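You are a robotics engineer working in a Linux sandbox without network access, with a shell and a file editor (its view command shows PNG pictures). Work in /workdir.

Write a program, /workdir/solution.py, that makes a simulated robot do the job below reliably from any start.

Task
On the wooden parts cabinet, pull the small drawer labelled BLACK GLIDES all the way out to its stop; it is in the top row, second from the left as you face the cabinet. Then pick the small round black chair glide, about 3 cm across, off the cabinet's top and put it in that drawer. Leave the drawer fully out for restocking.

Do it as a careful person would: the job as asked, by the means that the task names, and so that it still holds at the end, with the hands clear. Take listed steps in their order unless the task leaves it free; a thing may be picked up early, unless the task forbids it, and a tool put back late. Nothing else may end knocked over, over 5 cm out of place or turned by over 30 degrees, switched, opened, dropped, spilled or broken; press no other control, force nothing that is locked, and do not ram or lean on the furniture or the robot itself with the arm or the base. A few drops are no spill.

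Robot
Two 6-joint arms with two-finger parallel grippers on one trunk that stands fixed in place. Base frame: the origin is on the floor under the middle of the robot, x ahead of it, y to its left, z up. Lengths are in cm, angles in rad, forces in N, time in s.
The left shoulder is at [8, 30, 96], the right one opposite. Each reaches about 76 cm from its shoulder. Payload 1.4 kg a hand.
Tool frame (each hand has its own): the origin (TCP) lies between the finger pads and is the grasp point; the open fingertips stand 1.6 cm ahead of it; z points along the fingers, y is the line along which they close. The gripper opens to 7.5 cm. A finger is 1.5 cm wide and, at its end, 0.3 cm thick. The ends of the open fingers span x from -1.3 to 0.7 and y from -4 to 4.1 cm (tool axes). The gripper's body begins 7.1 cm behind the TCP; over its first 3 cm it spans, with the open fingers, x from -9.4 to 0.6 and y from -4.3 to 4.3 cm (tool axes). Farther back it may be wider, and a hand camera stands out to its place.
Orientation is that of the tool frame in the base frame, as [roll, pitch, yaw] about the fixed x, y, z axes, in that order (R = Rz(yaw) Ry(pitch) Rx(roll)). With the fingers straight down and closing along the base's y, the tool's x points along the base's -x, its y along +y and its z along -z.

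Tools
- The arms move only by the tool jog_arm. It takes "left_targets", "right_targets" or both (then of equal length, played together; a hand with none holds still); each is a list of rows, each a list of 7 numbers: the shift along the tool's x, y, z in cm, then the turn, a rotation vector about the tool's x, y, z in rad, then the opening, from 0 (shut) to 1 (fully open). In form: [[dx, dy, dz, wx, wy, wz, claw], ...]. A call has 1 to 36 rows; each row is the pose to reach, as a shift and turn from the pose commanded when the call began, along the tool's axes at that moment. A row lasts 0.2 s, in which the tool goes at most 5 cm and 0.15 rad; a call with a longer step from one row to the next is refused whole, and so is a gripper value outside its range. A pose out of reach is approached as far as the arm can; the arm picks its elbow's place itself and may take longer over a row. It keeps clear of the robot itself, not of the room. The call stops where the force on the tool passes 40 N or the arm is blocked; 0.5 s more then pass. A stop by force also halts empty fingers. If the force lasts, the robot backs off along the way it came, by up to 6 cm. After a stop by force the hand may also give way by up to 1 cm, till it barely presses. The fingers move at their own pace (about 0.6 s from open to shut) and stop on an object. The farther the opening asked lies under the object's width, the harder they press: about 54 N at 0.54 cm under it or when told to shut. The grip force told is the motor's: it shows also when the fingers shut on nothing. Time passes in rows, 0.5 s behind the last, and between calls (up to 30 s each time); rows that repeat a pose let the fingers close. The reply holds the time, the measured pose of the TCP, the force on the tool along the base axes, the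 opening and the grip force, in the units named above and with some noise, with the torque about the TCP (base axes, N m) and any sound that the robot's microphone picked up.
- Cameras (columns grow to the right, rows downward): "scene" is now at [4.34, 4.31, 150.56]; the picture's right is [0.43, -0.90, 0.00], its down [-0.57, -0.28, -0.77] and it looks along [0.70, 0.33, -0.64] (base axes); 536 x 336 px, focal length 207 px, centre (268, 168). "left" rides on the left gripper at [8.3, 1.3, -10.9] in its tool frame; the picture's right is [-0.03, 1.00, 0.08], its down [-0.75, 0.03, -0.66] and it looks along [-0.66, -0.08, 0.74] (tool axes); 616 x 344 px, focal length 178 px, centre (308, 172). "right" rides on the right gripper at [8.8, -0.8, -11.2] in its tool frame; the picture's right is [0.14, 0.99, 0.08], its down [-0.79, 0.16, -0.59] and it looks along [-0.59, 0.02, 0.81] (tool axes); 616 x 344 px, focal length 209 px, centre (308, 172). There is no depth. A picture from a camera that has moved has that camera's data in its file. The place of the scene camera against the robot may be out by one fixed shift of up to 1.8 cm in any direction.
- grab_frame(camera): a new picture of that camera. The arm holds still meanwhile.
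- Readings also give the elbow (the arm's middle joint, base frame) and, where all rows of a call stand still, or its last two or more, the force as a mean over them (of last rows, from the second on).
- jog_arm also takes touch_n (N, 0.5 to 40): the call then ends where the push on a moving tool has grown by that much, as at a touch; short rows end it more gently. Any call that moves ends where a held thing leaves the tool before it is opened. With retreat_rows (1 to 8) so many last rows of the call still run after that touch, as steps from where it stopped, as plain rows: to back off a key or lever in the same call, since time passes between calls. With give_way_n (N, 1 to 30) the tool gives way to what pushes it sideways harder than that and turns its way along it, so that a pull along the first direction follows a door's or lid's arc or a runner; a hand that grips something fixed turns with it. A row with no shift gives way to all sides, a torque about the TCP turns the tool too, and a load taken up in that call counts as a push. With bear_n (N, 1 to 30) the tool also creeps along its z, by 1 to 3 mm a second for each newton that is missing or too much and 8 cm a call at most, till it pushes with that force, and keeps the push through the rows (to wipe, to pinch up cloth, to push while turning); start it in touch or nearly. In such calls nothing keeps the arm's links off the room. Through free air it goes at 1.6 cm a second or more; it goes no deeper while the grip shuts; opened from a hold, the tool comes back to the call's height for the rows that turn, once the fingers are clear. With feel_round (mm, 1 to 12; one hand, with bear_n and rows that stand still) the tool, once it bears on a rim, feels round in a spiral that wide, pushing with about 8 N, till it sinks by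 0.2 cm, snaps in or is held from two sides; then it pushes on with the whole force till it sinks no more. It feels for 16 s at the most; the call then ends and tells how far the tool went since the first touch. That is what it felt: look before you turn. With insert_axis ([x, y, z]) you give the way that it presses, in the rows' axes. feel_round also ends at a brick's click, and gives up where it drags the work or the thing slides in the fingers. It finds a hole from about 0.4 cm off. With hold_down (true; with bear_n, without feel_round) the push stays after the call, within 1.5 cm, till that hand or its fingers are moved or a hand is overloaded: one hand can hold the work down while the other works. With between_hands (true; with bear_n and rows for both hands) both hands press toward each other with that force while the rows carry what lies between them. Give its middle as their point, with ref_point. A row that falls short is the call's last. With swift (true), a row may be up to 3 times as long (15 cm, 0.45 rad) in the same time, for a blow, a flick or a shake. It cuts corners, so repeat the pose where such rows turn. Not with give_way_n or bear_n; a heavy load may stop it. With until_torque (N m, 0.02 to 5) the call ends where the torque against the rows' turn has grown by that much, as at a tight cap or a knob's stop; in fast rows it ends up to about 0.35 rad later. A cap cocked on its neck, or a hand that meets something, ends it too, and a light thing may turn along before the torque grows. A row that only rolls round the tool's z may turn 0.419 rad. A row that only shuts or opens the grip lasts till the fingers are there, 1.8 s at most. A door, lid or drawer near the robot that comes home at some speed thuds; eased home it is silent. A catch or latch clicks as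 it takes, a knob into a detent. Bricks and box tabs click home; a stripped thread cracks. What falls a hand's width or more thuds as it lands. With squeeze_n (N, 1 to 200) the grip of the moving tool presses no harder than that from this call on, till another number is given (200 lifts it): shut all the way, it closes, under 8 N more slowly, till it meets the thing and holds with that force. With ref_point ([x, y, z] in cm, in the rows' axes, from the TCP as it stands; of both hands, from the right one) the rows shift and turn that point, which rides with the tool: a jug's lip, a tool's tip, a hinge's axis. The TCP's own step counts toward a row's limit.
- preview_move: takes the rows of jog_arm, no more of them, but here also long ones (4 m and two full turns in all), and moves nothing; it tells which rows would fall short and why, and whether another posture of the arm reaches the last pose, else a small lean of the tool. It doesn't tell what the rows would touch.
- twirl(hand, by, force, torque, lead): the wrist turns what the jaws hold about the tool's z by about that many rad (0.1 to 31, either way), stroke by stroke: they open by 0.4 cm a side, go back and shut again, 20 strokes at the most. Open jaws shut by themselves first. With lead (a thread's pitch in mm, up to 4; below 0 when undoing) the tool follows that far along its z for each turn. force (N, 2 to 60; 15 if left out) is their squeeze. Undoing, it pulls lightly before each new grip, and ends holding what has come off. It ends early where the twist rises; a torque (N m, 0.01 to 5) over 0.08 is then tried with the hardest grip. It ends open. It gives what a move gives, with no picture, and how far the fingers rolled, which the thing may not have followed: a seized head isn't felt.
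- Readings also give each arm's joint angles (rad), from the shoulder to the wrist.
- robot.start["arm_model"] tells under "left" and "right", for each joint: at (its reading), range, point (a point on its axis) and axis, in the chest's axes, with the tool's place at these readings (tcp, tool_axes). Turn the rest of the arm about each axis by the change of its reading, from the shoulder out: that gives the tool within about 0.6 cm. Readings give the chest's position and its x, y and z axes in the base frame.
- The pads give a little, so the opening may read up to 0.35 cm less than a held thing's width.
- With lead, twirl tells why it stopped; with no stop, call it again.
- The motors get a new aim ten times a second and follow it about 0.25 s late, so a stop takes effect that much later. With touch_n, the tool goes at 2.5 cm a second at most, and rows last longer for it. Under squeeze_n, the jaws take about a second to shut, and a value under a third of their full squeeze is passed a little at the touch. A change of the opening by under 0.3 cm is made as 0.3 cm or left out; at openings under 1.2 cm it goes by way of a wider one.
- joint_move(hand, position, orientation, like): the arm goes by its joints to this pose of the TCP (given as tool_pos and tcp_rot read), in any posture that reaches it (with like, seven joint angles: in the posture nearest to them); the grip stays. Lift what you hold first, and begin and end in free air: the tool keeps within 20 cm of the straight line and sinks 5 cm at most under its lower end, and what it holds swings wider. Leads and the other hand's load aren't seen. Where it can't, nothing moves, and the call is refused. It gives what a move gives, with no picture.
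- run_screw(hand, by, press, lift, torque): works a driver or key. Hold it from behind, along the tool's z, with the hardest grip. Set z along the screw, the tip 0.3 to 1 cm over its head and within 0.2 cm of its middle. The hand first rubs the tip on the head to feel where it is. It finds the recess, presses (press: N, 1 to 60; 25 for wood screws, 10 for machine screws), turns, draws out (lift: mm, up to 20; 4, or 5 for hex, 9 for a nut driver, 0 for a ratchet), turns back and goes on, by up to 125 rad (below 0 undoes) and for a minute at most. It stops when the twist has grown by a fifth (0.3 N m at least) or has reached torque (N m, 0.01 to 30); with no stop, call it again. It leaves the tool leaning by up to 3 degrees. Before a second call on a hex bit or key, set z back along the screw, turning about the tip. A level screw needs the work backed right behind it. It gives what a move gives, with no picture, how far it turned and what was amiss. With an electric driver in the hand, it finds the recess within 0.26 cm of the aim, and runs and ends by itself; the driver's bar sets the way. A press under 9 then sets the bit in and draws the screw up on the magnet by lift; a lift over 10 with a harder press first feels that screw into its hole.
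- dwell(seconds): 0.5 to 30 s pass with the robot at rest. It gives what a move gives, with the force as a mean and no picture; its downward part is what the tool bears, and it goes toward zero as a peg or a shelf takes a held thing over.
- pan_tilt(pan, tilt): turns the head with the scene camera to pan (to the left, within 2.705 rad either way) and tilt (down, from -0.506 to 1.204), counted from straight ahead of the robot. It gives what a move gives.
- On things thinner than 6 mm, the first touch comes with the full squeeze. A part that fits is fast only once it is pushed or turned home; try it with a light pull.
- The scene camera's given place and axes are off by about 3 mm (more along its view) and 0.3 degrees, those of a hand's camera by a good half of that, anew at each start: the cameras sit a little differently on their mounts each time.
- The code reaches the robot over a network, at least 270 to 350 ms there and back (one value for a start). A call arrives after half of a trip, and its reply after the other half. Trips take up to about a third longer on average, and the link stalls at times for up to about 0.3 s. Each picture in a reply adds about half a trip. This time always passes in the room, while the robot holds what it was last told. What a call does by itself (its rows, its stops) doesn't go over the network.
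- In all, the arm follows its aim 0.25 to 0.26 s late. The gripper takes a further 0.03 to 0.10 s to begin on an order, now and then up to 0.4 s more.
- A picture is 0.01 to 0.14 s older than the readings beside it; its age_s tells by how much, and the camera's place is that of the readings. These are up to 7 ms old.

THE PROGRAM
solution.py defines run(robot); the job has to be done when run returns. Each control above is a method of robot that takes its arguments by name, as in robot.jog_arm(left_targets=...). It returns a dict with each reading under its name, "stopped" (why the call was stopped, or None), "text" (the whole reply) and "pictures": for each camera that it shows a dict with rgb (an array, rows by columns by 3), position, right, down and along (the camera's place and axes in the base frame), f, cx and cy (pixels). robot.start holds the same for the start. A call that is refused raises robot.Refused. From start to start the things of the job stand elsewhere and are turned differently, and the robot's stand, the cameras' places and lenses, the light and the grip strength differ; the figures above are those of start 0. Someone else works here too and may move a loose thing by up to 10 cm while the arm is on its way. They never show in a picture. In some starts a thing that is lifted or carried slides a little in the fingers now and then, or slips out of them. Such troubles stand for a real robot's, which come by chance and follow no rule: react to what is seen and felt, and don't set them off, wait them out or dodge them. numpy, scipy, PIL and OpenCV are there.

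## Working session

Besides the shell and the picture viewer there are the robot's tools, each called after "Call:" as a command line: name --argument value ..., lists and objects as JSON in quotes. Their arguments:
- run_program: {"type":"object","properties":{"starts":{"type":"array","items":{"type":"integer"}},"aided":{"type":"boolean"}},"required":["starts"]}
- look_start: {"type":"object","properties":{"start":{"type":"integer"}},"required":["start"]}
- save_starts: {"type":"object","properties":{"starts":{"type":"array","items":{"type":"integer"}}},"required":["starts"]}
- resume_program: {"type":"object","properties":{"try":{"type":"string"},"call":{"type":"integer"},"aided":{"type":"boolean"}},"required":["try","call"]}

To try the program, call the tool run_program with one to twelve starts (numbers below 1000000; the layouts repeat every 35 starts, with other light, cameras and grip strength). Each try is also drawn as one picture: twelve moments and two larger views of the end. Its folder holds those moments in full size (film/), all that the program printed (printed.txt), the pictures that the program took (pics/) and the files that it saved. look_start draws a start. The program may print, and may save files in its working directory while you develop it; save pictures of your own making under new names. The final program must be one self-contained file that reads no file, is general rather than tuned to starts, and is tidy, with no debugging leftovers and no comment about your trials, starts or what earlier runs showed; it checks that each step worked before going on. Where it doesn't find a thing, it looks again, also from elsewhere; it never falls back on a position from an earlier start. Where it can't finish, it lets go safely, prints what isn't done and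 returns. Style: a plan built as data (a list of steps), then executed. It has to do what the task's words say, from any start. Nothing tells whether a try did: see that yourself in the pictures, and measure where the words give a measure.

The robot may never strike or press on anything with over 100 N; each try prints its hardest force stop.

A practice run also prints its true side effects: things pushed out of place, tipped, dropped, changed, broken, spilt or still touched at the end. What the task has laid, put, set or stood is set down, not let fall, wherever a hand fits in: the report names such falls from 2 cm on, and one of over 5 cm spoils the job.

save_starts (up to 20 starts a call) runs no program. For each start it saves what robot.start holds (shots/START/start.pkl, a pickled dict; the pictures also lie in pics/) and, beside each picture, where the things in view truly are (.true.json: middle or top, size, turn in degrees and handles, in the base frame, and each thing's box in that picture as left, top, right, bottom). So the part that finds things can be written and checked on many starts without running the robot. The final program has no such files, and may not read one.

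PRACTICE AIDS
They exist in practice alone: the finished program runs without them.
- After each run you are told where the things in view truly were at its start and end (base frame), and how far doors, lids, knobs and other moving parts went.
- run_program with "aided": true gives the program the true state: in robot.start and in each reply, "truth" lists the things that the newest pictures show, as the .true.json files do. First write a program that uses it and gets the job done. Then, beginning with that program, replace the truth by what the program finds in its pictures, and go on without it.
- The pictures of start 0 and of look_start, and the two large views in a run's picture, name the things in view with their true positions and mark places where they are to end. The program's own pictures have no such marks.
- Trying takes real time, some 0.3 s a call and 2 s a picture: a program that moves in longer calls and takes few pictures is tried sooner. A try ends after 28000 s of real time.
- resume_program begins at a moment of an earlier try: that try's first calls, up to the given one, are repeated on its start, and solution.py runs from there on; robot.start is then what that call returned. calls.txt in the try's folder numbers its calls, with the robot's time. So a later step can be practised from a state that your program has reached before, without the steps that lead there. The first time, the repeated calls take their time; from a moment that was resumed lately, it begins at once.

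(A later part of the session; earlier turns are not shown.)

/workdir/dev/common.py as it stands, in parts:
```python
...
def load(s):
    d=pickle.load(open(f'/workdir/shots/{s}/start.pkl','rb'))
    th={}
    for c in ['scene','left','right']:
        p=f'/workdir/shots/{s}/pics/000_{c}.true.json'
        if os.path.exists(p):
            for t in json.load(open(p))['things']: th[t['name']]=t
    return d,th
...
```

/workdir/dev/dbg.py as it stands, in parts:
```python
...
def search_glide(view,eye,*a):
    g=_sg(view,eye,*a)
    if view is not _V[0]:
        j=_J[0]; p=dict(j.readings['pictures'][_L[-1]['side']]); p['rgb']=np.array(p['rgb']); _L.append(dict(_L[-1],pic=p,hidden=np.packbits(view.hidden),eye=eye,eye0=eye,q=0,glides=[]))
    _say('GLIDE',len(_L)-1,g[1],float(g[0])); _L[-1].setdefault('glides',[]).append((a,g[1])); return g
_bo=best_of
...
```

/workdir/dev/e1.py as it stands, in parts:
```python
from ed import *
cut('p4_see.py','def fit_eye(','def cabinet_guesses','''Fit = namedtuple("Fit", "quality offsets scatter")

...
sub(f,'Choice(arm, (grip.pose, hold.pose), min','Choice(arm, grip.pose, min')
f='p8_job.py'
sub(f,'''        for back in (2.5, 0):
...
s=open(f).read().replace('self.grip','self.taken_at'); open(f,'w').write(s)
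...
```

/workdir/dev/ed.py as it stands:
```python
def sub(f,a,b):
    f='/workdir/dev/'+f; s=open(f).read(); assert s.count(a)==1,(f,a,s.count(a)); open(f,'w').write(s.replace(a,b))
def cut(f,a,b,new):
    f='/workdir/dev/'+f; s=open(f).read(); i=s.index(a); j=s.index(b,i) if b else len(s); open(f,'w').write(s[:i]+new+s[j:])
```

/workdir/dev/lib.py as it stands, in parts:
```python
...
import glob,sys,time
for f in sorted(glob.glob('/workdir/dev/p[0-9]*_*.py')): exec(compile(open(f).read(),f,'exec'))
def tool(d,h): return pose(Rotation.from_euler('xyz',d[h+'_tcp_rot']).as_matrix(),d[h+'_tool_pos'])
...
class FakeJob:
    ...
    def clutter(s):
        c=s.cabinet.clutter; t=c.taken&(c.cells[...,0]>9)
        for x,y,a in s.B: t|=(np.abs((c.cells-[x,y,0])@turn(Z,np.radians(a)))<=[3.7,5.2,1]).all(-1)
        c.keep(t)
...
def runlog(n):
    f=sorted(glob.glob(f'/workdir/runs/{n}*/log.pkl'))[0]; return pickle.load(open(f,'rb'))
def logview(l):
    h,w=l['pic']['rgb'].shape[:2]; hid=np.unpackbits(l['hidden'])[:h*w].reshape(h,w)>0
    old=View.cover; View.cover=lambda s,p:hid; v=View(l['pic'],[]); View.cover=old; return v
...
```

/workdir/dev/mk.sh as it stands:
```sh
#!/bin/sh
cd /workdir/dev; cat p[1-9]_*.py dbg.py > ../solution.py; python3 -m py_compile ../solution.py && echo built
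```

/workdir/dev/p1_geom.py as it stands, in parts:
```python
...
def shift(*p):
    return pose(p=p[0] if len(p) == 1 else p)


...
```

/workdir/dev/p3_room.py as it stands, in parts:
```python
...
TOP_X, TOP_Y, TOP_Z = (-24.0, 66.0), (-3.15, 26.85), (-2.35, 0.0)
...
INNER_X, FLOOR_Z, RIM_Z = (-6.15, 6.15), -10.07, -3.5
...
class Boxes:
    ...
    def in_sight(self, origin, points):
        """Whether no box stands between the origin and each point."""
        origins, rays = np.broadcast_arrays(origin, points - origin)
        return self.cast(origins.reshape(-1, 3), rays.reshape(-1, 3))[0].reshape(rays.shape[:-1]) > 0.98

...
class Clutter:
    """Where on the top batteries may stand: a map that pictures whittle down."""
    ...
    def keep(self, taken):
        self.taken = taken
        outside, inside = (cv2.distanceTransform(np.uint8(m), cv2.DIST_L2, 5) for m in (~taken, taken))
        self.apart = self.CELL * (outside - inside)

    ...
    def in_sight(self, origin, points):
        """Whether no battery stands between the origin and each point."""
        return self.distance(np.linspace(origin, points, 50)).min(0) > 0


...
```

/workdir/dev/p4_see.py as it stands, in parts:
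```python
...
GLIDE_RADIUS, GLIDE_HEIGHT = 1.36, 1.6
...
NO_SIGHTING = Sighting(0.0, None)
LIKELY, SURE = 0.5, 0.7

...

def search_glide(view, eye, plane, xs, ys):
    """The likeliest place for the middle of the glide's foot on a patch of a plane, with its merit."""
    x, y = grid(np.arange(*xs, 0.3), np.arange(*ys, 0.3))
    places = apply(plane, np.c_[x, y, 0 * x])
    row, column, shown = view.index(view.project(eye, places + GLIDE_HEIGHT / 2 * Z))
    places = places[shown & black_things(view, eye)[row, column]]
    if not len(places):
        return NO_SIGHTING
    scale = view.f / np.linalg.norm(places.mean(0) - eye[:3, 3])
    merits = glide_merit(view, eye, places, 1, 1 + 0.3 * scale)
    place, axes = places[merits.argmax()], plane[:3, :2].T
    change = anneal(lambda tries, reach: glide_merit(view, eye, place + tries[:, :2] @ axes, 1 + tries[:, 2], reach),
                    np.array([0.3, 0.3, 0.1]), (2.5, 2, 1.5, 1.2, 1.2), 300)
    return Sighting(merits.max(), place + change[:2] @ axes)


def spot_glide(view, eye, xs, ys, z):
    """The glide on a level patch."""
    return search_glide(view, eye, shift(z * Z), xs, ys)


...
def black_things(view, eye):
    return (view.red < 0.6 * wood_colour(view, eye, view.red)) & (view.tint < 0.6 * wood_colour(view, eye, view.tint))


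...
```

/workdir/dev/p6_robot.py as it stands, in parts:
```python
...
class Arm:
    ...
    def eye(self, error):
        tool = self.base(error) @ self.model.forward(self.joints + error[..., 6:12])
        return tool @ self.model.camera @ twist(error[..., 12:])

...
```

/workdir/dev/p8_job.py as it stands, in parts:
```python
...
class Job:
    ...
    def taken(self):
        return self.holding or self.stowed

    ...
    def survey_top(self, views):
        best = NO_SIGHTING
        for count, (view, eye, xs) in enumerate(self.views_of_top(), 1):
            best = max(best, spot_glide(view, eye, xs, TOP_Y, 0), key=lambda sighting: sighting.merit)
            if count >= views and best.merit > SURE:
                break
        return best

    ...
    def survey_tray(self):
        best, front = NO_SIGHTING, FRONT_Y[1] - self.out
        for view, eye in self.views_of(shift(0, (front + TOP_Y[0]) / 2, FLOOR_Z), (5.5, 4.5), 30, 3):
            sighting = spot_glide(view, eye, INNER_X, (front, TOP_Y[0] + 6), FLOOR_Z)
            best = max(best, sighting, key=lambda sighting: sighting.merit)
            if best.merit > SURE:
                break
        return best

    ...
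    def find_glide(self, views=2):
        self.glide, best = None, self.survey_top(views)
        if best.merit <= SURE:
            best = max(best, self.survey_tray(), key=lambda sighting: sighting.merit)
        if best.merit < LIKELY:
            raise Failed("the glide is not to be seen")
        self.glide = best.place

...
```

```bash
cd /workdir/dev; cat > /tmp/e.py <<'E'
import sys; sys.path.insert(0,'/workdir/dev')
from ed import *
sub('p4_see.py','''def search_glide(view, eye, plane, xs, ys):''','''def search_glide(view, eye, plane, xs, ys, clutter=None):''')
sub('p4_see.py','''    places = places[shown & black_things(view, eye)[row, column]]
''','''    places = places[shown & black_things(view, eye)[row, column]]
    if clutter:
        places = places[clutter.in_sight(eye[:3, 3], places + GLIDE_HEIGHT / 2 * Z)]
''')
sub('p4_see.py','''def spot_glide(view, eye, xs, ys, z):
    """The glide on a level patch."""
    return search_glide(view, eye, shift(z * Z), xs, ys)''','''def spot_glide(view, eye, clutter, xs, ys, z):
    """The glide on a level patch, where no battery hides that."""
    return search_glide(view, eye, shift(z * Z), xs, ys, clutter)''')
sub('p8_job.py','''            best = max(best, spot_glide(view, eye, xs, TOP_Y, 0), key=lambda sighting: sighting.merit)''','''            sighting = spot_glide(view, eye, self.cabinet.clutter, xs, TOP_Y, 0)
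            best = max(best, sighting, key=lambda sighting: sighting.merit)''')
sub('p8_job.py',"spot_glide(view, eye, INNER_X,","spot_glide(view, eye, self.cabinet.clutter, INNER_X,")
E
python3 /tmp/e.py; cat > t35.py <<'E'
from lib import *
for run in sorted(glob.glob('/workdir/runs/0[12]*/log.pkl')):
    n=run.split('/')[-2]
    if n<'018': continue
    st,L=runlog(n+'/../'+n) if 0 else pickle.load(open(run,'rb')); o=[]
    for i,l in enumerate(L):
        for a,g in l.get('glides',[]):
            if a[0][2,2]==1 and a[0][2,3]==0 and i+1<len(L):
                v=logview(l); c=Clutter(); c.keep(np.unpackbits(L[i+1]['taken'])[:c.taken.size].reshape(c.taken.shape)>0)
                s0=search_glide(v,l['eye'],*a); s1=search_glide(v,l['eye'],*a,c)
                f=lambda s:f'{s.merit:.2f}'+('' if s.place is None else f'({s.place[0]:.0f},{s.place[1]:.0f})')
                o.append(f(s0) if abs(s0.merit-s1.merit)<.03 else f(s0)+'>'+f(s1))
    print(n,' '.join(o[:16]))
E
python3 t35.py
```

```text
018_start10 0.86(-8,11) 0.63(-8,21)>0.44(-25,17) 0.86(0,15) 0.85(1,15)
018_start5 0.85(-19,11) 0.87(-19,11)
018_start8 0.78(-21,4) 0.85(-21,4) 0.80(-13,-0)>0.32(-6,8) 0.81(-13,-0)
018_start9 0.84(-9,8) 0.85(-9,8)
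019_start12 0.85(-16,6) 0.88(-16,6) 0.87(-16,6) 0.85(-16,6) 0.86(-16,6) 0.86(-16,6) 0.86(-16,6) 0.88(-16,6) 0.85(-16,6) 0.73(-16,6) 0.85(-16,6) 0.63(-16,6) 0.86(-16,6) 0.89(-16,6) 0.86(-16,6) 0.87(-16,6)
019_start15 0.78(-12,17) 0.66(10,24)>0.57(-17,22) 0.68(-13,18)>0.35(-13,18) 0.85(-12,17) 0.65(-4,16)>0.48(-12,17) 0.63(8,23)>0.54(-18,10) 0.86(-12,17) 0.78(-12,17) 0.66(10,25)>0.51(-18,16) 0.71(-15,21)>0.36(-15,22) 0.81(-12,17) 0.86(-12,17) 0.72(-15,22)>0.51(-15,22) 0.67(-4,16)>0.51(-12,17) 0.69(-16,20)>0.51(-17,8) 0.86(-12,17)
019_start17 0.86(-16,12) 0.87(-16,12)
019_start20 0.85(-3,11) 0.87(-3,11)
019_start24 0.81(-14,26) 0.82(-15,26) 0.85(-16,20) 0.86(-16,20)
020_start12 0.86(-16,6) 0.89(-16,6)
020_start15 0.67(-13,18)>0.33(2,4) 0.84(-12,17) 0.74(-12,17) 0.64(11,22)>0.50(-17,20) 0.86(-12,17) 0.54(-15,6)>0.50(-15,6) 0.85(-12,17) 0.87(-12,17) 0.51(12,26)>0.47(-10,24) 0.86(-14,18) 0.59(-15,19)>0.50(-15,13)
021_start18 0.83(-12,15) 0.85(-12,15) 0.83(-19,18) 0.86(-20,19)
021_start19 0.77(-12,8) 0.86(-12,8)
021_start31 0.84(-20,2) 0.86(-20,2)
021_start50 0.74(-12,17) 0.66(9,23)>0.61(-16,22) 0.64(9,23)>0.43(-18,20) 0.74(-12,17) 0.86(-12,17) 0.48(-15,18)>0.41(-12,18) 0.68(-2,19)>0.59(-12,18) 0.66(-15,22)>0.38(-9,3) 0.82(-12,17) 0.77(-12,17) 0.71(9,22)>0.49(-16,8) 0.84(-12,17) 0.60(-3,28)>0.54(-16,6) 0.55(1,20)>0.35(-8,3) 0.85(-12,17) 0.79(-12,17)
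023_start50 0.73(-14,21)>0.40(-8,19) 0.84(-12,17) 0.77(-12,17) 0.60(8,24)>0.53(-19,9) 0.87(-12,17) 0.56(10,7)>0.52(10,7) 0.84(-12,17) 0.85(-12,17) 0.59(-0,26)>0.52(-13,7) 0.62(3,8)>0.39(3,5) 0.56(12,18)>0.40(4,16) 0.57(-3,14)>0.47(-12,5) 0.59(-19,11) 0.64(-3,18)>0.34(39,5) 0.63(7,5)>0.49(-14,0) 0.69(-0,19)>0.22(7,5)
023_start85 0.70(-4,17)>0.50(-13,17) 0.66(10,27)>0.35(-19,10) 0.66(-5,17)>0.40(2,5) 0.66(9,26)>0.28(-20,12) 0.86(-12,17) 0.74(-12,17) 0.86(-12,17) 0.60(8,26)>0.41(-13,26) 0.87(-12,17) 0.87(-12,17) 0.86(-12,17) 0.86(-12,17) 0.86(-12,17) 0.87(-12,17) 0.54(-1,7)>0.41(-1,6) 0.80(-10,8)
```

```bash
cd /workdir/dev; cat > /tmp/e.py <<'E'
import sys; sys.path.insert(0,'/workdir/dev')
from ed import *
sub('p4_see.py','LIKELY, SURE = 0.5, 0.7','LIKELY, SURE = 0.5, 0.66')
sub('p8_job.py','''            best = max(best, self.survey_tray(), key=lambda sighting: sighting.merit)
''','''            best = self.survey_tray()
''')
E
python3 /tmp/e.py; ./mk.sh
```

```text
built
```

Call:
run_program --starts '[11,13,14,16,21,22,23,25]'

```text
start 11: the program crashed; ended at 195 s after 73 calls; force stops 0; side effects: none; picture: runs/024_start11/film.png
truly, at the start (base frame, cm): black glides drawer middle [62.9, 8.6, 88.2], slid to 3.1 (shut 0.0, open 16.4); felt glide middle [49.4, 11.0, 97.1], turned 31.0 degrees; white glides drawer middle [53.2, 18.8, 88.2], slid to 2.6 (shut 0.0, open 16.4); beech plugs ten drawer middle [55.1, 20.6, 79.7], slid to 0.0 (shut 0.0, open 16.4); beech keys sixty drawer middle [55.1, 20.6, 71.2], slid to 0.0 (shut 0.0, open 16.4); sixty millimetre beech tenon key middle [57.3, 26.6, 69.6], turned 44.0 degrees; beech shims six drawer middle [55.1, 20.6, 62.7], slid to 0.0 (shut 0.0, open 16.4); speaker battery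 middle [61.7, 12.4, 101.3], turned -54.0 degrees; six millimetre beech shim middle [55.6, 21.3, 61.0], turned -48.0 degrees; beech plugs twelve drawer middle [65.0, 10.8, 79.7], slid to 0.0 (shut 0.0, open 16.4); beech keys seventy drawer middle [65.0, 10.8, 71.2], slid to 0.0 (shut 0.0, open 16.4); oak plugs sixteen drawer middle [55.1, 20.6, 54.2], slid to 0.0 (shut 0.0, open 16.4)
truly, at the end (base frame, cm): black glides drawer middle [53.6, -0.9, 88.2], slid to 16.4 (shut 0.0, open 16.4); felt glide middle [52.6, -4.0, 87.0], turned -54.0 degrees; cab a top [54.3, -0.1, 86.2], turned -44.0 degrees; white glides drawer middle [53.2, 18.8, 88.2], slid to 2.6 (shut 0.0, open 16.4); beech plugs ten drawer middle [55.1, 20.6, 79.7], slid to 0.0 (shut 0.0, open 16.4)
truly, parts that move: black glides drawer slides from 0 (shut) to 164 (open) mm: 31 at the start, 31 to 164 on the way, 164 at the end; white glides drawer slides from 0 (shut) to 164 (open) mm: 26 at the start, 26 to 26 on the way, 26 at the end; beech plugs ten drawer slides from 0 (shut) to 164 (open) mm: 0 at the start, 0 to 0 on the way, 0 at the end; beech keys sixty drawer slides from 0 (shut) to 164 (open) mm: 0 at the start, 0 to 0 on the way, 0 at the end; beech shims six drawer slides from 0 (shut) to 164 (open) mm: 0 at the start, 0 to 0 on the way, 0 at the end; beech plugs twelve drawer slides from 0 (shut) to 164 (open) mm: 0 at the start, 0 to 0 on the way, 0 at the end; beech keys seventy drawer slides from 0 (shut) to 164 (open) mm: 0 at the start, 0 to 0 on the way, 0 at the end; oak plugs sixteen drawer slides from 0 (shut) to 164 (open) mm: 0 at the start, 0 to 0 on the way, 0 at the end
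Done: the glide lies in the drawer, and the drawer is fully out.
Traceback (most recent call last):
  File "solution.py", line 1697, in run
    open('log.txt','w').write('\n'.join(_T).replace(', ',',').replace('.0,',',').replace('.0]',']')+'\n'); _pk.dump(({k:v for k,v in robot.start.items() if k!='pictures'},_L),open('log.pkl','wb')); _pk.dump((dict(robot.start),_S,_M),open('state.pkl','wb'))
                                                                                                           ~~~~~~~~^^^^^^^^^^^^^^^^^^^^^^^^^^^^^^^^^^^^^^^^^^^^^^^^^^^^^^^^^^^^^^^^^^^^^^^^^^^^^^^^^
_pickle.PicklingError: Can't pickle <class '<run_path>.Clutter'>: import of module '<run_path>' failed

start 13: the program crashed; ended at 234 s after 82 calls; force stops 0; side effects: none; picture: runs/024_start13/film.png
truly, at the start (base frame, cm): black glides drawer middle [63.9, 9.0, 86.4], slid to 0.0 (shut 0.0, open 16.4); felt glide middle [58.2, 25.7, 95.3], turned -12.0 degrees; white glides drawer middle [51.3, 15.5, 86.4], slid to 2.63 (shut 0.0, open 16.4); size ten beech plug middle [52.5, 21.1, 76.8], turned -33.0 degrees; beech plugs ten drawer middle [51.3, 15.6, 77.9], slid to 2.51 (shut 0.0, open 16.4); size ten beech plug middle [56.5, 18.0, 76.8], turned -33.0 degrees; beech keys sixty drawer middle [52.9, 17.6, 69.4], slid to 0.0 (shut 0.0, open 16.4); beech shims six drawer middle [52.9, 17.6, 60.9], slid to 0.0 (shut 0.0, open 16.4); six millimetre beech shim middle [53.4, 18.4, 59.2], turned -41.0 degrees; size twelve beech plug middle [63.3, 12.3, 76.8], turned -33.0 degrees; beech plugs twelve drawer middle [62.2, 6.8, 77.9], slid to 2.78 (shut 0.0, open 16.4); speaker battery middle [65.6, 11.2, 99.6], turned 17.0 degrees; beech keys seventy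 drawer middle [63.9, 9.0, 69.4], slid to 0.0 (shut 0.0, open 16.4); size twelve beech plug middle [67.3, 9.2, 76.8], turned -33.0 degrees; oak plugs sixteen drawer middle [52.9, 17.6, 52.4], slid to 0.0 (shut 0.0, open 16.4)
truly, at the end (base frame, cm): black glides drawer middle [53.8, -3.9, 86.4], slid to 16.4 (shut 0.0, open 16.4); felt glide middle [53.0, -8.2, 85.2], turned -80.0 degrees; cab a top [54.4, -3.1, 84.4], turned -38.0 degrees; white glides drawer middle [51.3, 15.5, 86.4], slid to 2.63 (shut 0.0, open 16.4); beech plugs ten drawer middle [51.3, 15.6, 77.9], slid to 2.51 (shut 0.0, open 16.4)
truly, parts that move: black glides drawer slides from 0 (shut) to 164 (open) mm: 0 at the start, 0 to 164 on the way, 164 at the end; white glides drawer slides from 0 (shut) to 164 (open) mm: 26.3 at the start, 26.3 to 26.3 on the way, 26.3 at the end; beech plugs ten drawer slides from 0 (shut) to 164 (open) mm: 25.1 at the start, 25.1 to 25.1 on the way, 25.1 at the end; beech keys sixty drawer slides from 0 (shut) to 164 (open) mm: 0 at the start, 0 to 0 on the way, 0 at the end; beech shims six drawer slides from 0 (shut) to 164 (open) mm: 0 at the start, 0 to 0 on the way, 0 at the end; beech plugs twelve drawer slides from 0 (shut) to 164 (open) mm: 27.8 at the start, 27.8 to 27.8 on the way, 27.8 at the end; beech keys seventy drawer slides from 0 (shut) to 164 (open) mm: 0 at the start, 0 to 0 on the way, 0 at the end; oak plugs sixteen drawer slides from 0 (shut) to 164 (open) mm: 0 at the start, 0 to 0 on the way, 0 at the end
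Done: the glide lies in the drawer, and the drawer is fully out.
Traceback (most recent call last):
  File "solution.py", line 1697, in run
    open('log.txt','w').write('\n'.join(_T).replace(', ',',').replace('.0,',',').replace('.0]',']')+'\n'); _pk.dump(({k:v for k,v in robot.start.items() if k!='pictures'},_L),open('log.pkl','wb')); _pk.dump((dict(robot.start),_S,_M),open('state.pkl','wb'))
                                                                                                           ~~~~~~~~^^^^^^^^^^^^^^^^^^^^^^^^^^^^^^^^^^^^^^^^^^^^^^^^^^^^^^^^^^^^^^^^^^^^^^^^^^^^^^^^^
_pickle.PicklingError: Can't pickle <class '<run_path>.Clutter'>: import of module '<run_path>' failed

start 14: the program crashed; ended at 217 s after 77 calls; force stops 0; side effects: none; picture: runs/024_start14/film.png
truly, at the start (base frame, cm): black glides drawer middle [57.1, 10.5, 88.0], slid to 0.0 (shut 0.0, open 16.4); felt glide middle [53.3, 26.9, 96.9], turned 111.0 degrees; white glides drawer middle [46.2, 19.3, 88.0], slid to 0.0 (shut 0.0, open 16.4); beech plugs fourteen drawer middle [66.2, -0.5, 79.5], slid to 2.94 (shut 0.0, open 16.4); brown glides drawer middle [68.0, 1.8, 88.0], slid to 0.0 (shut 0.0, open 16.4); beech plugs ten drawer middle [46.2, 19.3, 79.5], slid to 0.0 (shut 0.0, open 16.4); beech knobs twenty drawer middle [66.1, -0.7, 71.0], slid to 3.17 (shut 0.0, open 16.4); beech plugs twelve drawer middle [57.1, 10.5, 79.5], slid to 0.0 (shut 0.0, open 16.4)
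truly, at the end (base frame, cm): black glides drawer middle [46.9, -2.2, 88.0], slid to 16.4 (shut 0.0, open 16.4); felt glide middle [44.0, -5.1, 86.8], turned 24.0 degrees; cab a top [47.5, -1.4, 86.0], turned -39.0 degrees; white glides drawer middle [46.2, 19.3, 88.0], slid to 0.0 (shut 0.0, open 16.4); beech plugs ten drawer middle [46.2, 19.3, 79.5], slid to 0.0 (shut 0.0, open 16.4); beech keys sixty drawer middle [46.2, 19.3, 71.0], slid to 0.0 (shut 0.0, open 16.4)
truly, parts that move: black glides drawer slides from 0 (shut) to 164 (open) mm: 0 at the start, 0 to 164 on the way, 164 at the end; white glides drawer slides from 0 (shut) to 164 (open) mm: 0 at the start, 0 to 0 on the way, 0 at the end; beech plugs fourteen drawer slides from 0 (shut) to 164 (open) mm: 29.4 at the start, 29.4 to 29.4 on the way, 29.4 at the end; brown glides drawer slides from 0 (shut) to 164 (open) mm: 0 at the start, 0 to 0 on the way, 0 at the end; beech plugs ten drawer slides from 0 (shut) to 164 (open) mm: 0 at the start, 0 to 0 on the way, 0 at the end; beech knobs twenty drawer slides from 0 (shut) to 164 (open) mm: 31.7 at the start, 31.7 to 31.7 on the way, 31.7 at the end; beech plugs twelve drawer slides from 0 (shut) to 164 (open) mm: 0 at the start, 0 to 0 on the way, 0 at the end; beech keys sixty drawer slides from 0 (shut) to 164 (open) mm: 0 at the start, 0 to 0 on the way, 0 at the end
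Done: the glide lies in the drawer, and the drawer is fully out.
Traceback (most recent call last):
  File "solution.py", line 1697, in run
    open('log.txt','w').write('\n'.join(_T).replace(', ',',').replace('.0,',',').replace('.0]',']')+'\n'); _pk.dump(({k:v for k,v in robot.start.items() if k!='pictures'},_L),open('log.pkl','wb')); _pk.dump((dict(robot.start),_S,_M),open('state.pkl','wb'))
                                                                                                           ~~~~~~~~^^^^^^^^^^^^^^^^^^^^^^^^^^^^^^^^^^^^^^^^^^^^^^^^^^^^^^^^^^^^^^^^^^^^^^^^^^^^^^^^^
_pickle.PicklingError: Can't pickle <class '<run_path>.Clutter'>: import of module '<run_path>' failed

start 16: the program crashed; ended at 221 s after 81 calls; force stops 0; side effects: none; picture: runs/024_start16/film.png
truly, at the start (base frame, cm): black glides drawer middle [63.4, -2.6, 86.6], slid to 0.0 (shut 0.0, open 16.4); felt glide middle [59.7, 15.5, 95.6], turned -55.0 degrees; white glides drawer middle [61.3, 11.6, 86.6], slid to 3.09 (shut 0.0, open 16.4); grey glides drawer middle [61.3, -30.5, 86.6], slid to 0.0 (shut 0.0, open 16.4); speaker battery middle [58.6, -19.5, 99.8], turned -94.0 degrees; brown glides drawer middle [59.3, -16.3, 86.6], slid to 3.01 (shut 0.0, open 16.4); beech plugs sixteen drawer middle [61.3, -30.5, 78.1], slid to 0.0 (shut 0.0, open 16.4); beech plugs ten drawer middle [64.4, 11.4, 78.1], slid to 0.0 (shut 0.0, open 16.4); beige glides drawer middle [60.3, -44.5, 86.6], slid to 0.0 (shut 0.0, open 16.4); beech keys forty drawer middle [60.3, -44.5, 78.1], slid to 0.0 (shut 0.0, open 16.4); speaker battery middle [60.9, 4.8, 99.8], turned -105.0 degrees; battery charger middle [58.9, -50.0, 98.0], turned -94.0 degrees;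 beech knobs thirty drawer middle [57.8, -44.3, 69.6], slid to 2.5 (shut 0.0, open 16.4); beech knobs twenty-five drawer middle [61.3, -30.5, 69.6], slid to 0.0 (shut 0.0, open 16.4); beech plugs fourteen drawer middle [62.3, -16.5, 78.1], slid to 0.0 (shut 0.0, open 16.4); beech keys sixty drawer middle [64.4, 11.4, 69.6], slid to 0.0 (shut 0.0, open 16.4)
truly, at the end (base frame, cm): black glides drawer middle [47.0, -1.4, 86.6], slid to 16.4 (shut 0.0, open 16.4); felt glide middle [43.6, -1.8, 85.5], turned -136.0 degrees; cab a top [48.0, -1.5, 84.7], turned -94.0 degrees; speaker battery middle [58.6, -19.5, 99.8], turned -94.0 degrees
truly, parts that move: black glides drawer slides from 0 (shut) to 164 (open) mm: 0 at the start, 0 to 164 on the way, 164 at the end; white glides drawer slides from 0 (shut) to 164 (open) mm: 30.9 at the start, 30.9 to 30.9 on the way, 30.9 at the end; grey glides drawer slides from 0 (shut) to 164 (open) mm: 0 at the start, 0 to 0 on the way, 0 at the end; brown glides drawer slides from 0 (shut) to 164 (open) mm: 30.1 at the start, 30.1 to 30.1 on the way, 30.1 at the end; beech plugs sixteen drawer slides from 0 (shut) to 164 (open) mm: 0 at the start, 0 to 0 on the way, 0 at the end; beech plugs ten drawer slides from 0 (shut) to 164 (open) mm: 0 at the start, 0 to 0 on the way, 0 at the end; beige glides drawer slides from 0 (shut) to 164 (open) mm: 0 at the start, 0 to 0 on the way, 0 at the end; beech keys forty drawer slides from 0 (shut) to 164 (open) mm: 0 at the start, 0 to 0 on the way, 0 at the end
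Done: the glide lies in the drawer, and the drawer is fully out.
Traceback (most recent call last):
  File "solution.py", line 1697, in run
    open('log.txt','w').write('\n'.join(_T).replace(', ',',').replace('.0,',',').replace('.0]',']')+'\n'); _pk.dump(({k:v for k,v in robot.start.items() if k!='pictures'},_L),open('log.pkl','wb')); _pk.dump((dict(robot.start),_S,_M),open('state.pkl','wb'))
                                                                                                           ~~~~~~~~^^^^^^^^^^^^^^^^^^^^^^^^^^^^^^^^^^^^^^^^^^^^^^^^^^^^^^^^^^^^^^^^^^^^^^^^^^^^^^^^^
_pickle.PicklingError: Can't pickle <class '<run_path>.Clutter'>: import of module '<run_path>' failed

start 21: the program crashed; ended at 216 s after 80 calls; force stops 0; side effects: none; picture: runs/024_start21/film.png
truly, at the start (base frame, cm): black glides drawer middle [66.4, 30.3, 86.7], slid to 0.0 (shut 0.0, open 16.4); felt glide middle [62.7, 41.9, 95.6], turned 90.0 degrees; beech plugs ten drawer middle [56.0, 39.6, 78.2], slid to 0.0 (shut 0.0, open 16.4); speaker battery middle [60.4, 26.9, 99.9], turned -30.0 degrees; beech keys sixty drawer middle [56.0, 39.6, 69.7], slid to 0.0 (shut 0.0, open 16.4); beech plugs twelve drawer middle [64.7, 28.4, 78.2], slid to 2.56 (shut 0.0, open 16.4); sixty millimetre beech tenon key middle [57.9, 45.7, 68.2], turned 47.0 degrees; beech shims six drawer middle [56.0, 39.6, 61.2], slid to 0.0 (shut 0.0, open 16.4); beech keys seventy drawer middle [66.4, 30.3, 69.7], slid to 0.0 (shut 0.0, open 16.4); six millimetre beech shim middle [56.5, 40.4, 59.5], turned -45.0 degrees; speaker battery middle [71.7, 20.9, 99.9], turned -39.0 degrees
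truly, at the end (base frame, cm): black glides drawer middle [55.5, 18.1, 86.7], slid to 16.4 (shut 0.0, open 16.4); felt glide middle [54.1, 14.9, 85.5], turned 62.0 degrees; cab a top [56.2, 18.8, 84.7], turned -42.0 degrees; white glides drawer middle [56.0, 39.6, 86.7], slid to 0.0 (shut 0.0, open 16.4); speaker battery middle [60.4, 26.9, 99.9], turned -30.0 degrees
truly, parts that move: black glides drawer slides from 0 (shut) to 164 (open) mm: 0 at the start, 0 to 164 on the way, 164 at the end; beech plugs ten drawer slides from 0 (shut) to 164 (open) mm: 0 at the start, 0 to 0 on the way, 0 at the end; beech keys sixty drawer slides from 0 (shut) to 164 (open) mm: 0 at the start, 0 to 0 on the way, 0 at the end; beech plugs twelve drawer slides from 0 (shut) to 164 (open) mm: 25.6 at the start, 25.6 to 25.6 on the way, 25.6 at the end; beech shims six drawer slides from 0 (shut) to 164 (open) mm: 0 at the start, 0 to 0 on the way, 0 at the end; beech keys seventy drawer slides from 0 (shut) to 164 (open) mm: 0 at the start, 0 to 0 on the way, 0 at the end; workshop light switch turns from 0 (shut) to 60 (open) degrees: 60 at the start, 60 to 60 on the way, 60 at the end; brown glides drawer slides from 0 (shut) to 164 (open) mm: 0 at the start, 0 to 0 on the way, 0 at the end
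pick the glide up: the glide no longer lies where it was seen
Done: the glide lies in the drawer, and the drawer is fully out.
Traceback (most recent call last):
  File "solution.py", line 1697, in run
    open('log.txt','w').write('\n'.join(_T).replace(', ',',').replace('.0,',',').replace('.0]',']')+'\n'); _pk.dump(({k:v for k,v in robot.start.items() if k!='pictures'},_L),open('log.pkl','wb')); _pk.dump((dict(robot.start),_S,_M),open('state.pkl','wb'))
                                                                                                           ~~~~~~~~^^^^^^^^^^^^^^^^^^^^^^^^^^^^^^^^^^^^^^^^^^^^^^^^^^^^^^^^^^^^^^^^^^^^^^^^^^^^^^^^^
_pickle.PicklingError: Can't pickle <class '<run_path>.Clutter'>: import of module '<run_path>' failed

start 22: the program crashed; ended at 182 s after 69 calls; force stops 0; side effects: none; picture: runs/024_start22/film.png
truly, at the start (base frame, cm): black glides drawer middle [60.3, -2.8, 86.9], slid to 3.16 (shut 0.0, open 16.4); felt glide middle [59.2, 1.8, 95.9], turned 115.0 degrees; beige glides drawer middle [56.5, -44.7, 86.9], slid to 2.62 (shut 0.0, open 16.4); grey glides drawer middle [60.6, -31.0, 86.9], slid to 0.0 (shut 0.0, open 16.4); white glides drawer middle [64.9, 10.7, 86.9], slid to 0.0 (shut 0.0, open 16.4); beech plugs sixteen drawer middle [60.6, -31.0, 78.4], slid to 0.0 (shut 0.0, open 16.4); beech plugs ten drawer middle [64.9, 10.7, 78.4], slid to 0.0 (shut 0.0, open 16.4); beech keys forty drawer middle [59.1, -45.0, 78.4], slid to 0.0 (shut 0.0, open 16.4); brown glides drawer middle [62.0, -17.1, 86.9], slid to 0.0 (shut 0.0, open 16.4); battery charger middle [57.6, -50.5, 98.2], turned -96.0 degrees; beech knobs twenty-five drawer middle [60.6, -31.0, 69.9], slid to 0.0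 (shut 0.0, open 16.4); beech plugs fourteen drawer middle [62.0, -17.1, 78.4], slid to 0.0 (shut 0.0, open 16.4); beech keys sixty drawer middle [64.9, 10.7, 69.9], slid to 0.0 (shut 0.0, open 16.4); size ten oak plug middle [54.2, -32.8, 60.3], turned -95.0 degrees; size ten oak plug middle [54.6, -28.0, 60.3], turned -95.0 degrees; beech knobs thirty drawer middle [59.1, -45.0, 69.9], slid to 0.0 (shut 0.0, open 16.4)
truly, at the end (base frame, cm): black glides drawer middle [47.2, -1.5, 86.9], slid to 16.4 (shut 0.0, open 16.4); felt glide middle [43.4, -2.5, 85.8], turned 46.0 degrees; cab a top [48.2, -1.6, 84.9], turned -96.0 degrees; beige glides drawer middle [56.5, -44.7, 86.9], slid to 2.62 (shut 0.0, open 16.4)
truly, parts that move: black glides drawer slides from 0 (shut) to 164 (open) mm: 31.6 at the start, 31.6 to 164 on the way, 164 at the end; beige glides drawer slides from 0 (shut) to 164 (open) mm: 26.2 at the start, 26.2 to 26.2 on the way, 26.2 at the end; grey glides drawer slides from 0 (shut) to 164 (open) mm: 0 at the start, 0 to 0 on the way, 0 at the end; white glides drawer slides from 0 (shut) to 164 (open) mm: 0 at the start, 0 to 0 on the way, 0 at the end; beech plugs sixteen drawer slides from 0 (shut) to 164 (open) mm: 0 at the start, 0 to 0 on the way, 0 at the end; beech plugs ten drawer slides from 0 (shut) to 164 (open) mm: 0 at the start, 0 to 0 on the way, 0 at the end; beech keys forty drawer slides from 0 (shut) to 164 (open) mm: 0 at the start, 0 to 0 on the way, 0 at the end; brown glides drawer slides from 0 (shut) to 164 (open) mm: 0 at the start, 0 to 0 on the way, 0 at the end
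Done: the glide lies in the drawer, and the drawer is fully out.
Traceback (most recent call last):
  File "solution.py", line 1697, in run
    open('log.txt','w').write('\n'.join(_T).replace(', ',',').replace('.0,',',').replace('.0]',']')+'\n'); _pk.dump(({k:v for k,v in robot.start.items() if k!='pictures'},_L),open('log.pkl','wb')); _pk.dump((dict(robot.start),_S,_M),open('state.pkl','wb'))
                                                                                                           ~~~~~~~~^^^^^^^^^^^^^^^^^^^^^^^^^^^^^^^^^^^^^^^^^^^^^^^^^^^^^^^^^^^^^^^^^^^^^^^^^^^^^^^^^
_pickle.PicklingError: Can't pickle <class '<run_path>.Clutter'>: import of module '<run_path>' failed

start 23: the program crashed; ended at 185 s after 73 calls; force stops 0; side effects: none; picture: runs/024_start23/film.png
truly, at the start (base frame, cm): black glides drawer middle [62.1, 56.1, 88.1], slid to 2.78 (shut 0.0, open 16.4); felt glide middle [42.8, 57.2, 97.1], turned 155.0 degrees; white glides drawer middle [48.2, 54.6, 88.1], slid to 3.27 (shut 0.0, open 16.4); beech plugs ten drawer middle [48.0, 57.9, 79.6], slid to 0.0 (shut 0.0, open 16.4); beech keys sixty drawer middle [48.0, 57.9, 71.1], slid to 0.0 (shut 0.0, open 16.4); speaker battery middle [51.1, 55.9, 101.3], turned -1.0 degrees; beech shims six drawer middle [48.0, 57.9, 62.6], slid to 0.0 (shut 0.0, open 16.4)
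truly, at the end (base frame, cm): black glides drawer middle [63.0, 42.7, 88.1], slid to 16.22 (shut 0.0, open 16.4); felt glide middle [66.3, 37.0, 87.0], turned 154.0 degrees; cab a top [63.0, 43.7, 86.1], turned 4.0 degrees; white glides drawer middle [48.2, 54.6, 88.1], slid to 3.27 (shut 0.0, open 16.4); speaker battery middle [51.1, 55.9, 101.3], turned -1.0 degrees
truly, parts that move: black glides drawer slides from 0 (shut) to 164 (open) mm: 27.8 at the start, 27.8 to 162.2 on the way, 162.2 at the end; white glides drawer slides from 0 (shut) to 164 (open) mm: 32.7 at the start, 32.7 to 32.7 on the way, 32.7 at the end; beech plugs ten drawer slides from 0 (shut) to 164 (open) mm: 0 at the start, 0 to 0 on the way, 0 at the end; beech keys sixty drawer slides from 0 (shut) to 164 (open) mm: 0 at the start, 0 to 0 on the way, 0 at the end; beech shims six drawer slides from 0 (shut) to 164 (open) mm: 0 at the start, 0 to 0 on the way, 0 at the end; beech plugs twelve drawer slides from 0 (shut) to 164 (open) mm: 26.8 at the start, 26.8 to 26.8 on the way, 26.8 at the end; workshop light switch turns from 0 (shut) to 60 (open) degrees: 60 at the start, 60 to 60 on the way, 60 at the end; beech keys seventy drawer slides from 0 (shut) to 164 (open) mm: 29.1 at the start, 29.1 to 29.1 on the way, 29.1 at the end
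Done: the glide lies in the drawer, and the drawer is fully out.
Traceback (most recent call last):
  File "solution.py", line 1697, in run
    open('log.txt','w').write('\n'.join(_T).replace(', ',',').replace('.0,',',').replace('.0]',']')+'\n'); _pk.dump(({k:v for k,v in robot.start.items() if k!='pictures'},_L),open('log.pkl','wb')); _pk.dump((dict(robot.start),_S,_M),open('state.pkl','wb'))
                                                                                                           ~~~~~~~~^^^^^^^^^^^^^^^^^^^^^^^^^^^^^^^^^^^^^^^^^^^^^^^^^^^^^^^^^^^^^^^^^^^^^^^^^^^^^^^^^
_pickle.PicklingError: Can't pickle <class '<run_path>.Clutter'>: import of module '<run_path>' failed

start 25: the program crashed; ended at 205 s after 72 calls; force stops 0; side effects: none; picture: runs/024_start25/film.png
truly, at the start (base frame, cm): black glides drawer middle [67.0, 14.6, 87.3], slid to 0.0 (shut 0.0, open 16.4); felt glide middle [58.8, 25.0, 96.2], turned 161.0 degrees; white glides drawer middle [57.8, 25.0, 87.3], slid to 0.0 (shut 0.0, open 16.4); beech plugs ten drawer middle [55.8, 23.3, 78.8], slid to 2.67 (shut 0.0, open 16.4); size ten beech plug middle [55.1, 19.4, 77.7], turned -54.0 degrees; beech keys sixty drawer middle [57.8, 25.0, 70.3], slid to 0.0 (shut 0.0, open 16.4); speaker battery middle [59.9, 13.7, 100.4], turned -47.0 degrees; beech shims six drawer middle [57.8, 25.0, 61.8], slid to 0.0 (shut 0.0, open 16.4); six millimetre beech shim middle [58.4, 25.7, 60.1], turned -52.0 degrees; beech plugs twelve drawer middle [67.0, 14.6, 78.8], slid to 0.0 (shut 0.0, open 16.4); beech keys seventy drawer middle [67.0, 14.6, 70.3], slid to 0.0 (shut 0.0, open 16.4)
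truly, at the end (base frame, cm): black glides drawer middle [54.7, 3.7, 87.3], slid to 16.4 (shut 0.0, open 16.4); felt glide middle [52.6, 1.2, 86.1], turned 101.0 degrees; cab a top [55.5, 4.4, 85.3], turned -49.0 degrees; white glides drawer middle [57.8, 25.0, 87.3], slid to 0.0 (shut 0.0, open 16.4); beech plugs ten drawer middle [55.8, 23.3, 78.8], slid to 2.67 (shut 0.0, open 16.4)
truly, parts that move: black glides drawer slides from 0 (shut) to 164 (open) mm: 0 at the start, 0 to 164 on the way, 164 at the end; white glides drawer slides from 0 (shut) to 164 (open) mm: 0 at the start, 0 to 0 on the way, 0 at the end; beech plugs ten drawer slides from 0 (shut) to 164 (open) mm: 26.7 at the start, 26.7 to 26.7 on the way, 26.7 at the end; beech keys sixty drawer slides from 0 (shut) to 164 (open) mm: 0 at the start, 0 to 0 on the way, 0 at the end; beech shims six drawer slides from 0 (shut) to 164 (open) mm: 0 at the start, 0 to 0 on the way, 0 at the end; beech plugs twelve drawer slides from 0 (shut) to 164 (open) mm: 0 at the start, 0 to 0 on the way, 0 at the end; beech keys seventy drawer slides from 0 (shut) to 164 (open) mm: 0 at the start, 0 to 0 on the way, 0 at the end; brown glides drawer slides from 0 (shut) to 164 (open) mm: 26.2 at the start, 26.2 to 26.2 on the way, 26.2 at the end
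Done: the glide lies in the drawer, and the drawer is fully out.
Traceback (most recent call last):
  File "solution.py", line 1697, in run
    open('log.txt','w').write('\n'.join(_T).replace(', ',',').replace('.0,',',').replace('.0]',']')+'\n'); _pk.dump(({k:v for k,v in robot.start.items() if k!='pictures'},_L),open('log.pkl','wb')); _pk.dump((dict(robot.start),_S,_M),open('state.pkl','wb'))
                                                                                                           ~~~~~~~~^^^^^^^^^^^^^^^^^^^^^^^^^^^^^^^^^^^^^^^^^^^^^^^^^^^^^^^^^^^^^^^^^^^^^^^^^^^^^^^^^
_pickle.PicklingError: Can't pickle <class '<run_path>.Clutter'>: import of module '<run_path>' failed
```

```bash
cd /workdir/dev; python3 - <<'E'
from ed import *
sub('dbg.py',".append((a,g[1]))",".append((a[:3],g[1]))")
E
grep -A32 "== pull" ../runs/024_start23/log.txt | cut -c7-150; for r in ../runs/02[0-4]*; do echo $r $(awk '/== pull/{s=1} /== check drawer/{s=0} s' $r/log.txt | grep "jog . 3 " | grep "w [12]\." | tail -n 5 | sed 's/.*jog . 3 *\[[^,]*,\([^,]*\),.*F \[[^,]*,\([^,]*\),.*/\1(\2)/'); done
```

```text
 == pull the drawer out to its stop pull_drawer
 CHOOSE nd can get at the knob [('l',1,0.17),('r',-2.15,-10.39),('l',1.05,-0.21),('r',-2.15,-10.99)] -> l [-0.6,-0.4,-8] z[0.52,0.81,-0.27] y[0.
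   jog l 3  [-4.95,-10.43,-3.6] lag [-0.1,-0.3,0.4] F [-5,2,0] w 3.99 
   jog l 22  [-2.94,-7,-6.12] lag [-0,-0.2,0.8] F [-7,0,2] w 3.99 
 LOOK 2 l q 0.9 d [0.15,0.18,0.3] [-0.4,-0,-0.4] dq [-0.8,-1.7,2.4] out 2.88
   jog l 2  [-2.88,-6.85,-6.75] lag [0,-0.2,0.3] F [-4,0,2] w 3.99 
 LOOK 3 l q 0.9 d [0,0.1,-0.06] [-0.1,0.1,0] dq [-0.7,-1.7,2.5] out 2.88
   jog l 4 T [-2.24,-5.46,-7.1] lag [-0.2,-0.2,0.4] F [-5,0,1] w 3.99 
 LOOK 4 l q 0.93 d [0.02,0.02,0.02] [-0,-0,-0] dq [-0.7,-1.8,2.5] out 2.84
   jog l 2  [-1.71,-4.97,-7.34] lag [-0.2,-0.1,0.3] F [-6,0,2] w 3.99 
   jog l 3 T [-1.26,-4.04,-7.61] lag [-0.2,-0.3,0.4] F [-6,1,2] w 3.99 
   jog l 3  [-0.62,-3.19,-7.82] lag [-0.2,-0.2,0.4] F [-6,0,1] w 3.99 
   jog l 3  [-0.57,-3.19,-7.92] lag [-0.2,-0.2,0.3] F [-5,1,2] w 2.11 
   jog l 13  [-0.52,-13.63,-7.93] lag [-0.1,1.9,0.5] F [-10,10,2] w 2.11 
   jog l 3  [-0.51,-14.5,-7.89] lag [-0.1,1.8,0.6] F [-6,7,2] w 2.11 
   jog l 3  [-0.48,-15.31,-7.92] lag [-0,1.8,0.6] F [-13,11,4] w 2.11 
   jog l 3  [-0.54,-15.93,-7.72] lag [-0.1,2,0.8] F [-4,7,1] w 2.11 
   jog l 3  [-0.81,-16.66,-7.64] lag [-0.3,2,0.9] F [-3,3,2] w 2.11 
   jog l 3  [-0.77,-16.68,-7.63] lag [-0.3,2.8,0.9] F [-3,3,2] w 2.11  left hand out of reach,approached as far as the arm can: row 1 (row 1: th
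   jog l 2  [-0.55,-16.73,-7.89] lag [0,0.7,0.2] F [-2,3,2] w 2.11 
   jog l 3  [-0.7,-16.75,-7.79] lag [-0.1,0.7,0.4] F [-3,2,0] w 3.99 
   jog l 5 T [-2.18,-18.03,-8.22] lag [-0.1,1,-0.9] F [-4,4,0] w 4.03 
 == check drawer_is_out
 CHOOSE bring its camera there [('l',1,-0.75),('r',1,-0.81)] -> l [-5,-24.1,-4.4] z[0.5,0.71,-0.5] y[0.86,-0.32,0.4]
   jog l 13  [-5.2,-23.94,-3.92] lag [-0.3,1.1,-0.4] F [-6,5,1] w 3.99 
   jog l 3  [-5.15,-23.96,-4.03] lag [-0.2,1,-0.6] F [4,-4,-3] w 7.49 
 LOOK 5 l q 0.96 d [-0.04,0.14,-0.02] [0.2,0.1,0.3] dq [-0.3,-1.8,3] out 16.35
 == find the glide find_glide
 CHOOSE bring its camera there [('l',1,-0.66),('r',-2.15,-11.35)] -> l [-21.3,6.4,22.8] z[0.45,0.51,-0.74] y[0.79,0.17,0.59]
   jog l 29  [-21.42,6.25,22.69] lag [0.3,0.8,-0.5] F [1,0,-2] w 7.49 
 LOOK 6 l q 0.87 0.8 d [0.06,-0.08,0.1] [-0,-0.2,-0.2] dq [-0.4,-1.9,2.9] out 16.4
 GLIDE 6 [-19.11,11.9,0] 0.79
 CHOOSE bring its camera there [('l',1,-0.79),('r',-2.15,-11.41)] -> l [-17.2,-9.3,15.6] z[0.38,0.78,-0.5] y[0.92,-0.31,0.23]
../runs/020_start12 -0.84(2) -16.35(4) -17.16(8) -17.38(17)
../runs/020_start15 -0.6(-2) -15.98(7) -16.72(7) -17.27(12) -17.46(19)
../runs/021_start18 -4.28(-4) -16.02(8) -16.8(8) -17.64(7) -17.72(20)
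../runs/021_start19 -14.52(10) -15.33(10) -16.25(10) -16.93(1) -16.94(11)
../runs/021_start31 -4.05(-3)
../runs/021_start50 -0.62(-3) -15.67(7) -16.63(7) -17.33(9) -17.41(17)
../runs/022_start17
../runs/023_start50 -1.01(-3) -15.78(7) -16.65(7) -17.53(8) -17.76(12)
../runs/023_start85 -0.56(-3) -15.69(8) -16.5(7) -17.25(8) -17.33(18)
../runs/024_start11 -4.1(-3) -16.12(8) -16.89(8) -17.57(12) -17.64(21)
../runs/024_start13 -0.97(-2) -15.77(7) -16.56(7) -17.39(6) -17.69(15)
../runs/024_start14 -1.32(-3)
../runs/024_start16 -5.73(-1) -15.89(6) -16.75(6) -17.43(9) -17.51(14)
../runs/024_start21 -15.46(8) -16.29(7) -17.04(6) -17.47(11) -17.55(13)
../runs/024_start22 -3.98(-1) -15.7(9) -16.56(7)
../runs/024_start23 -14.5(7) -15.31(11) -15.93(7) -16.66(3) -16.68(3)
../runs/024_start25 -0.76(-4) -15.83(8) -16.68(10) -17.33(11) -17.5(21)awk: fatal: cannot open file `../runs/022_start17/log.txt' for reading: No such file or directory
```

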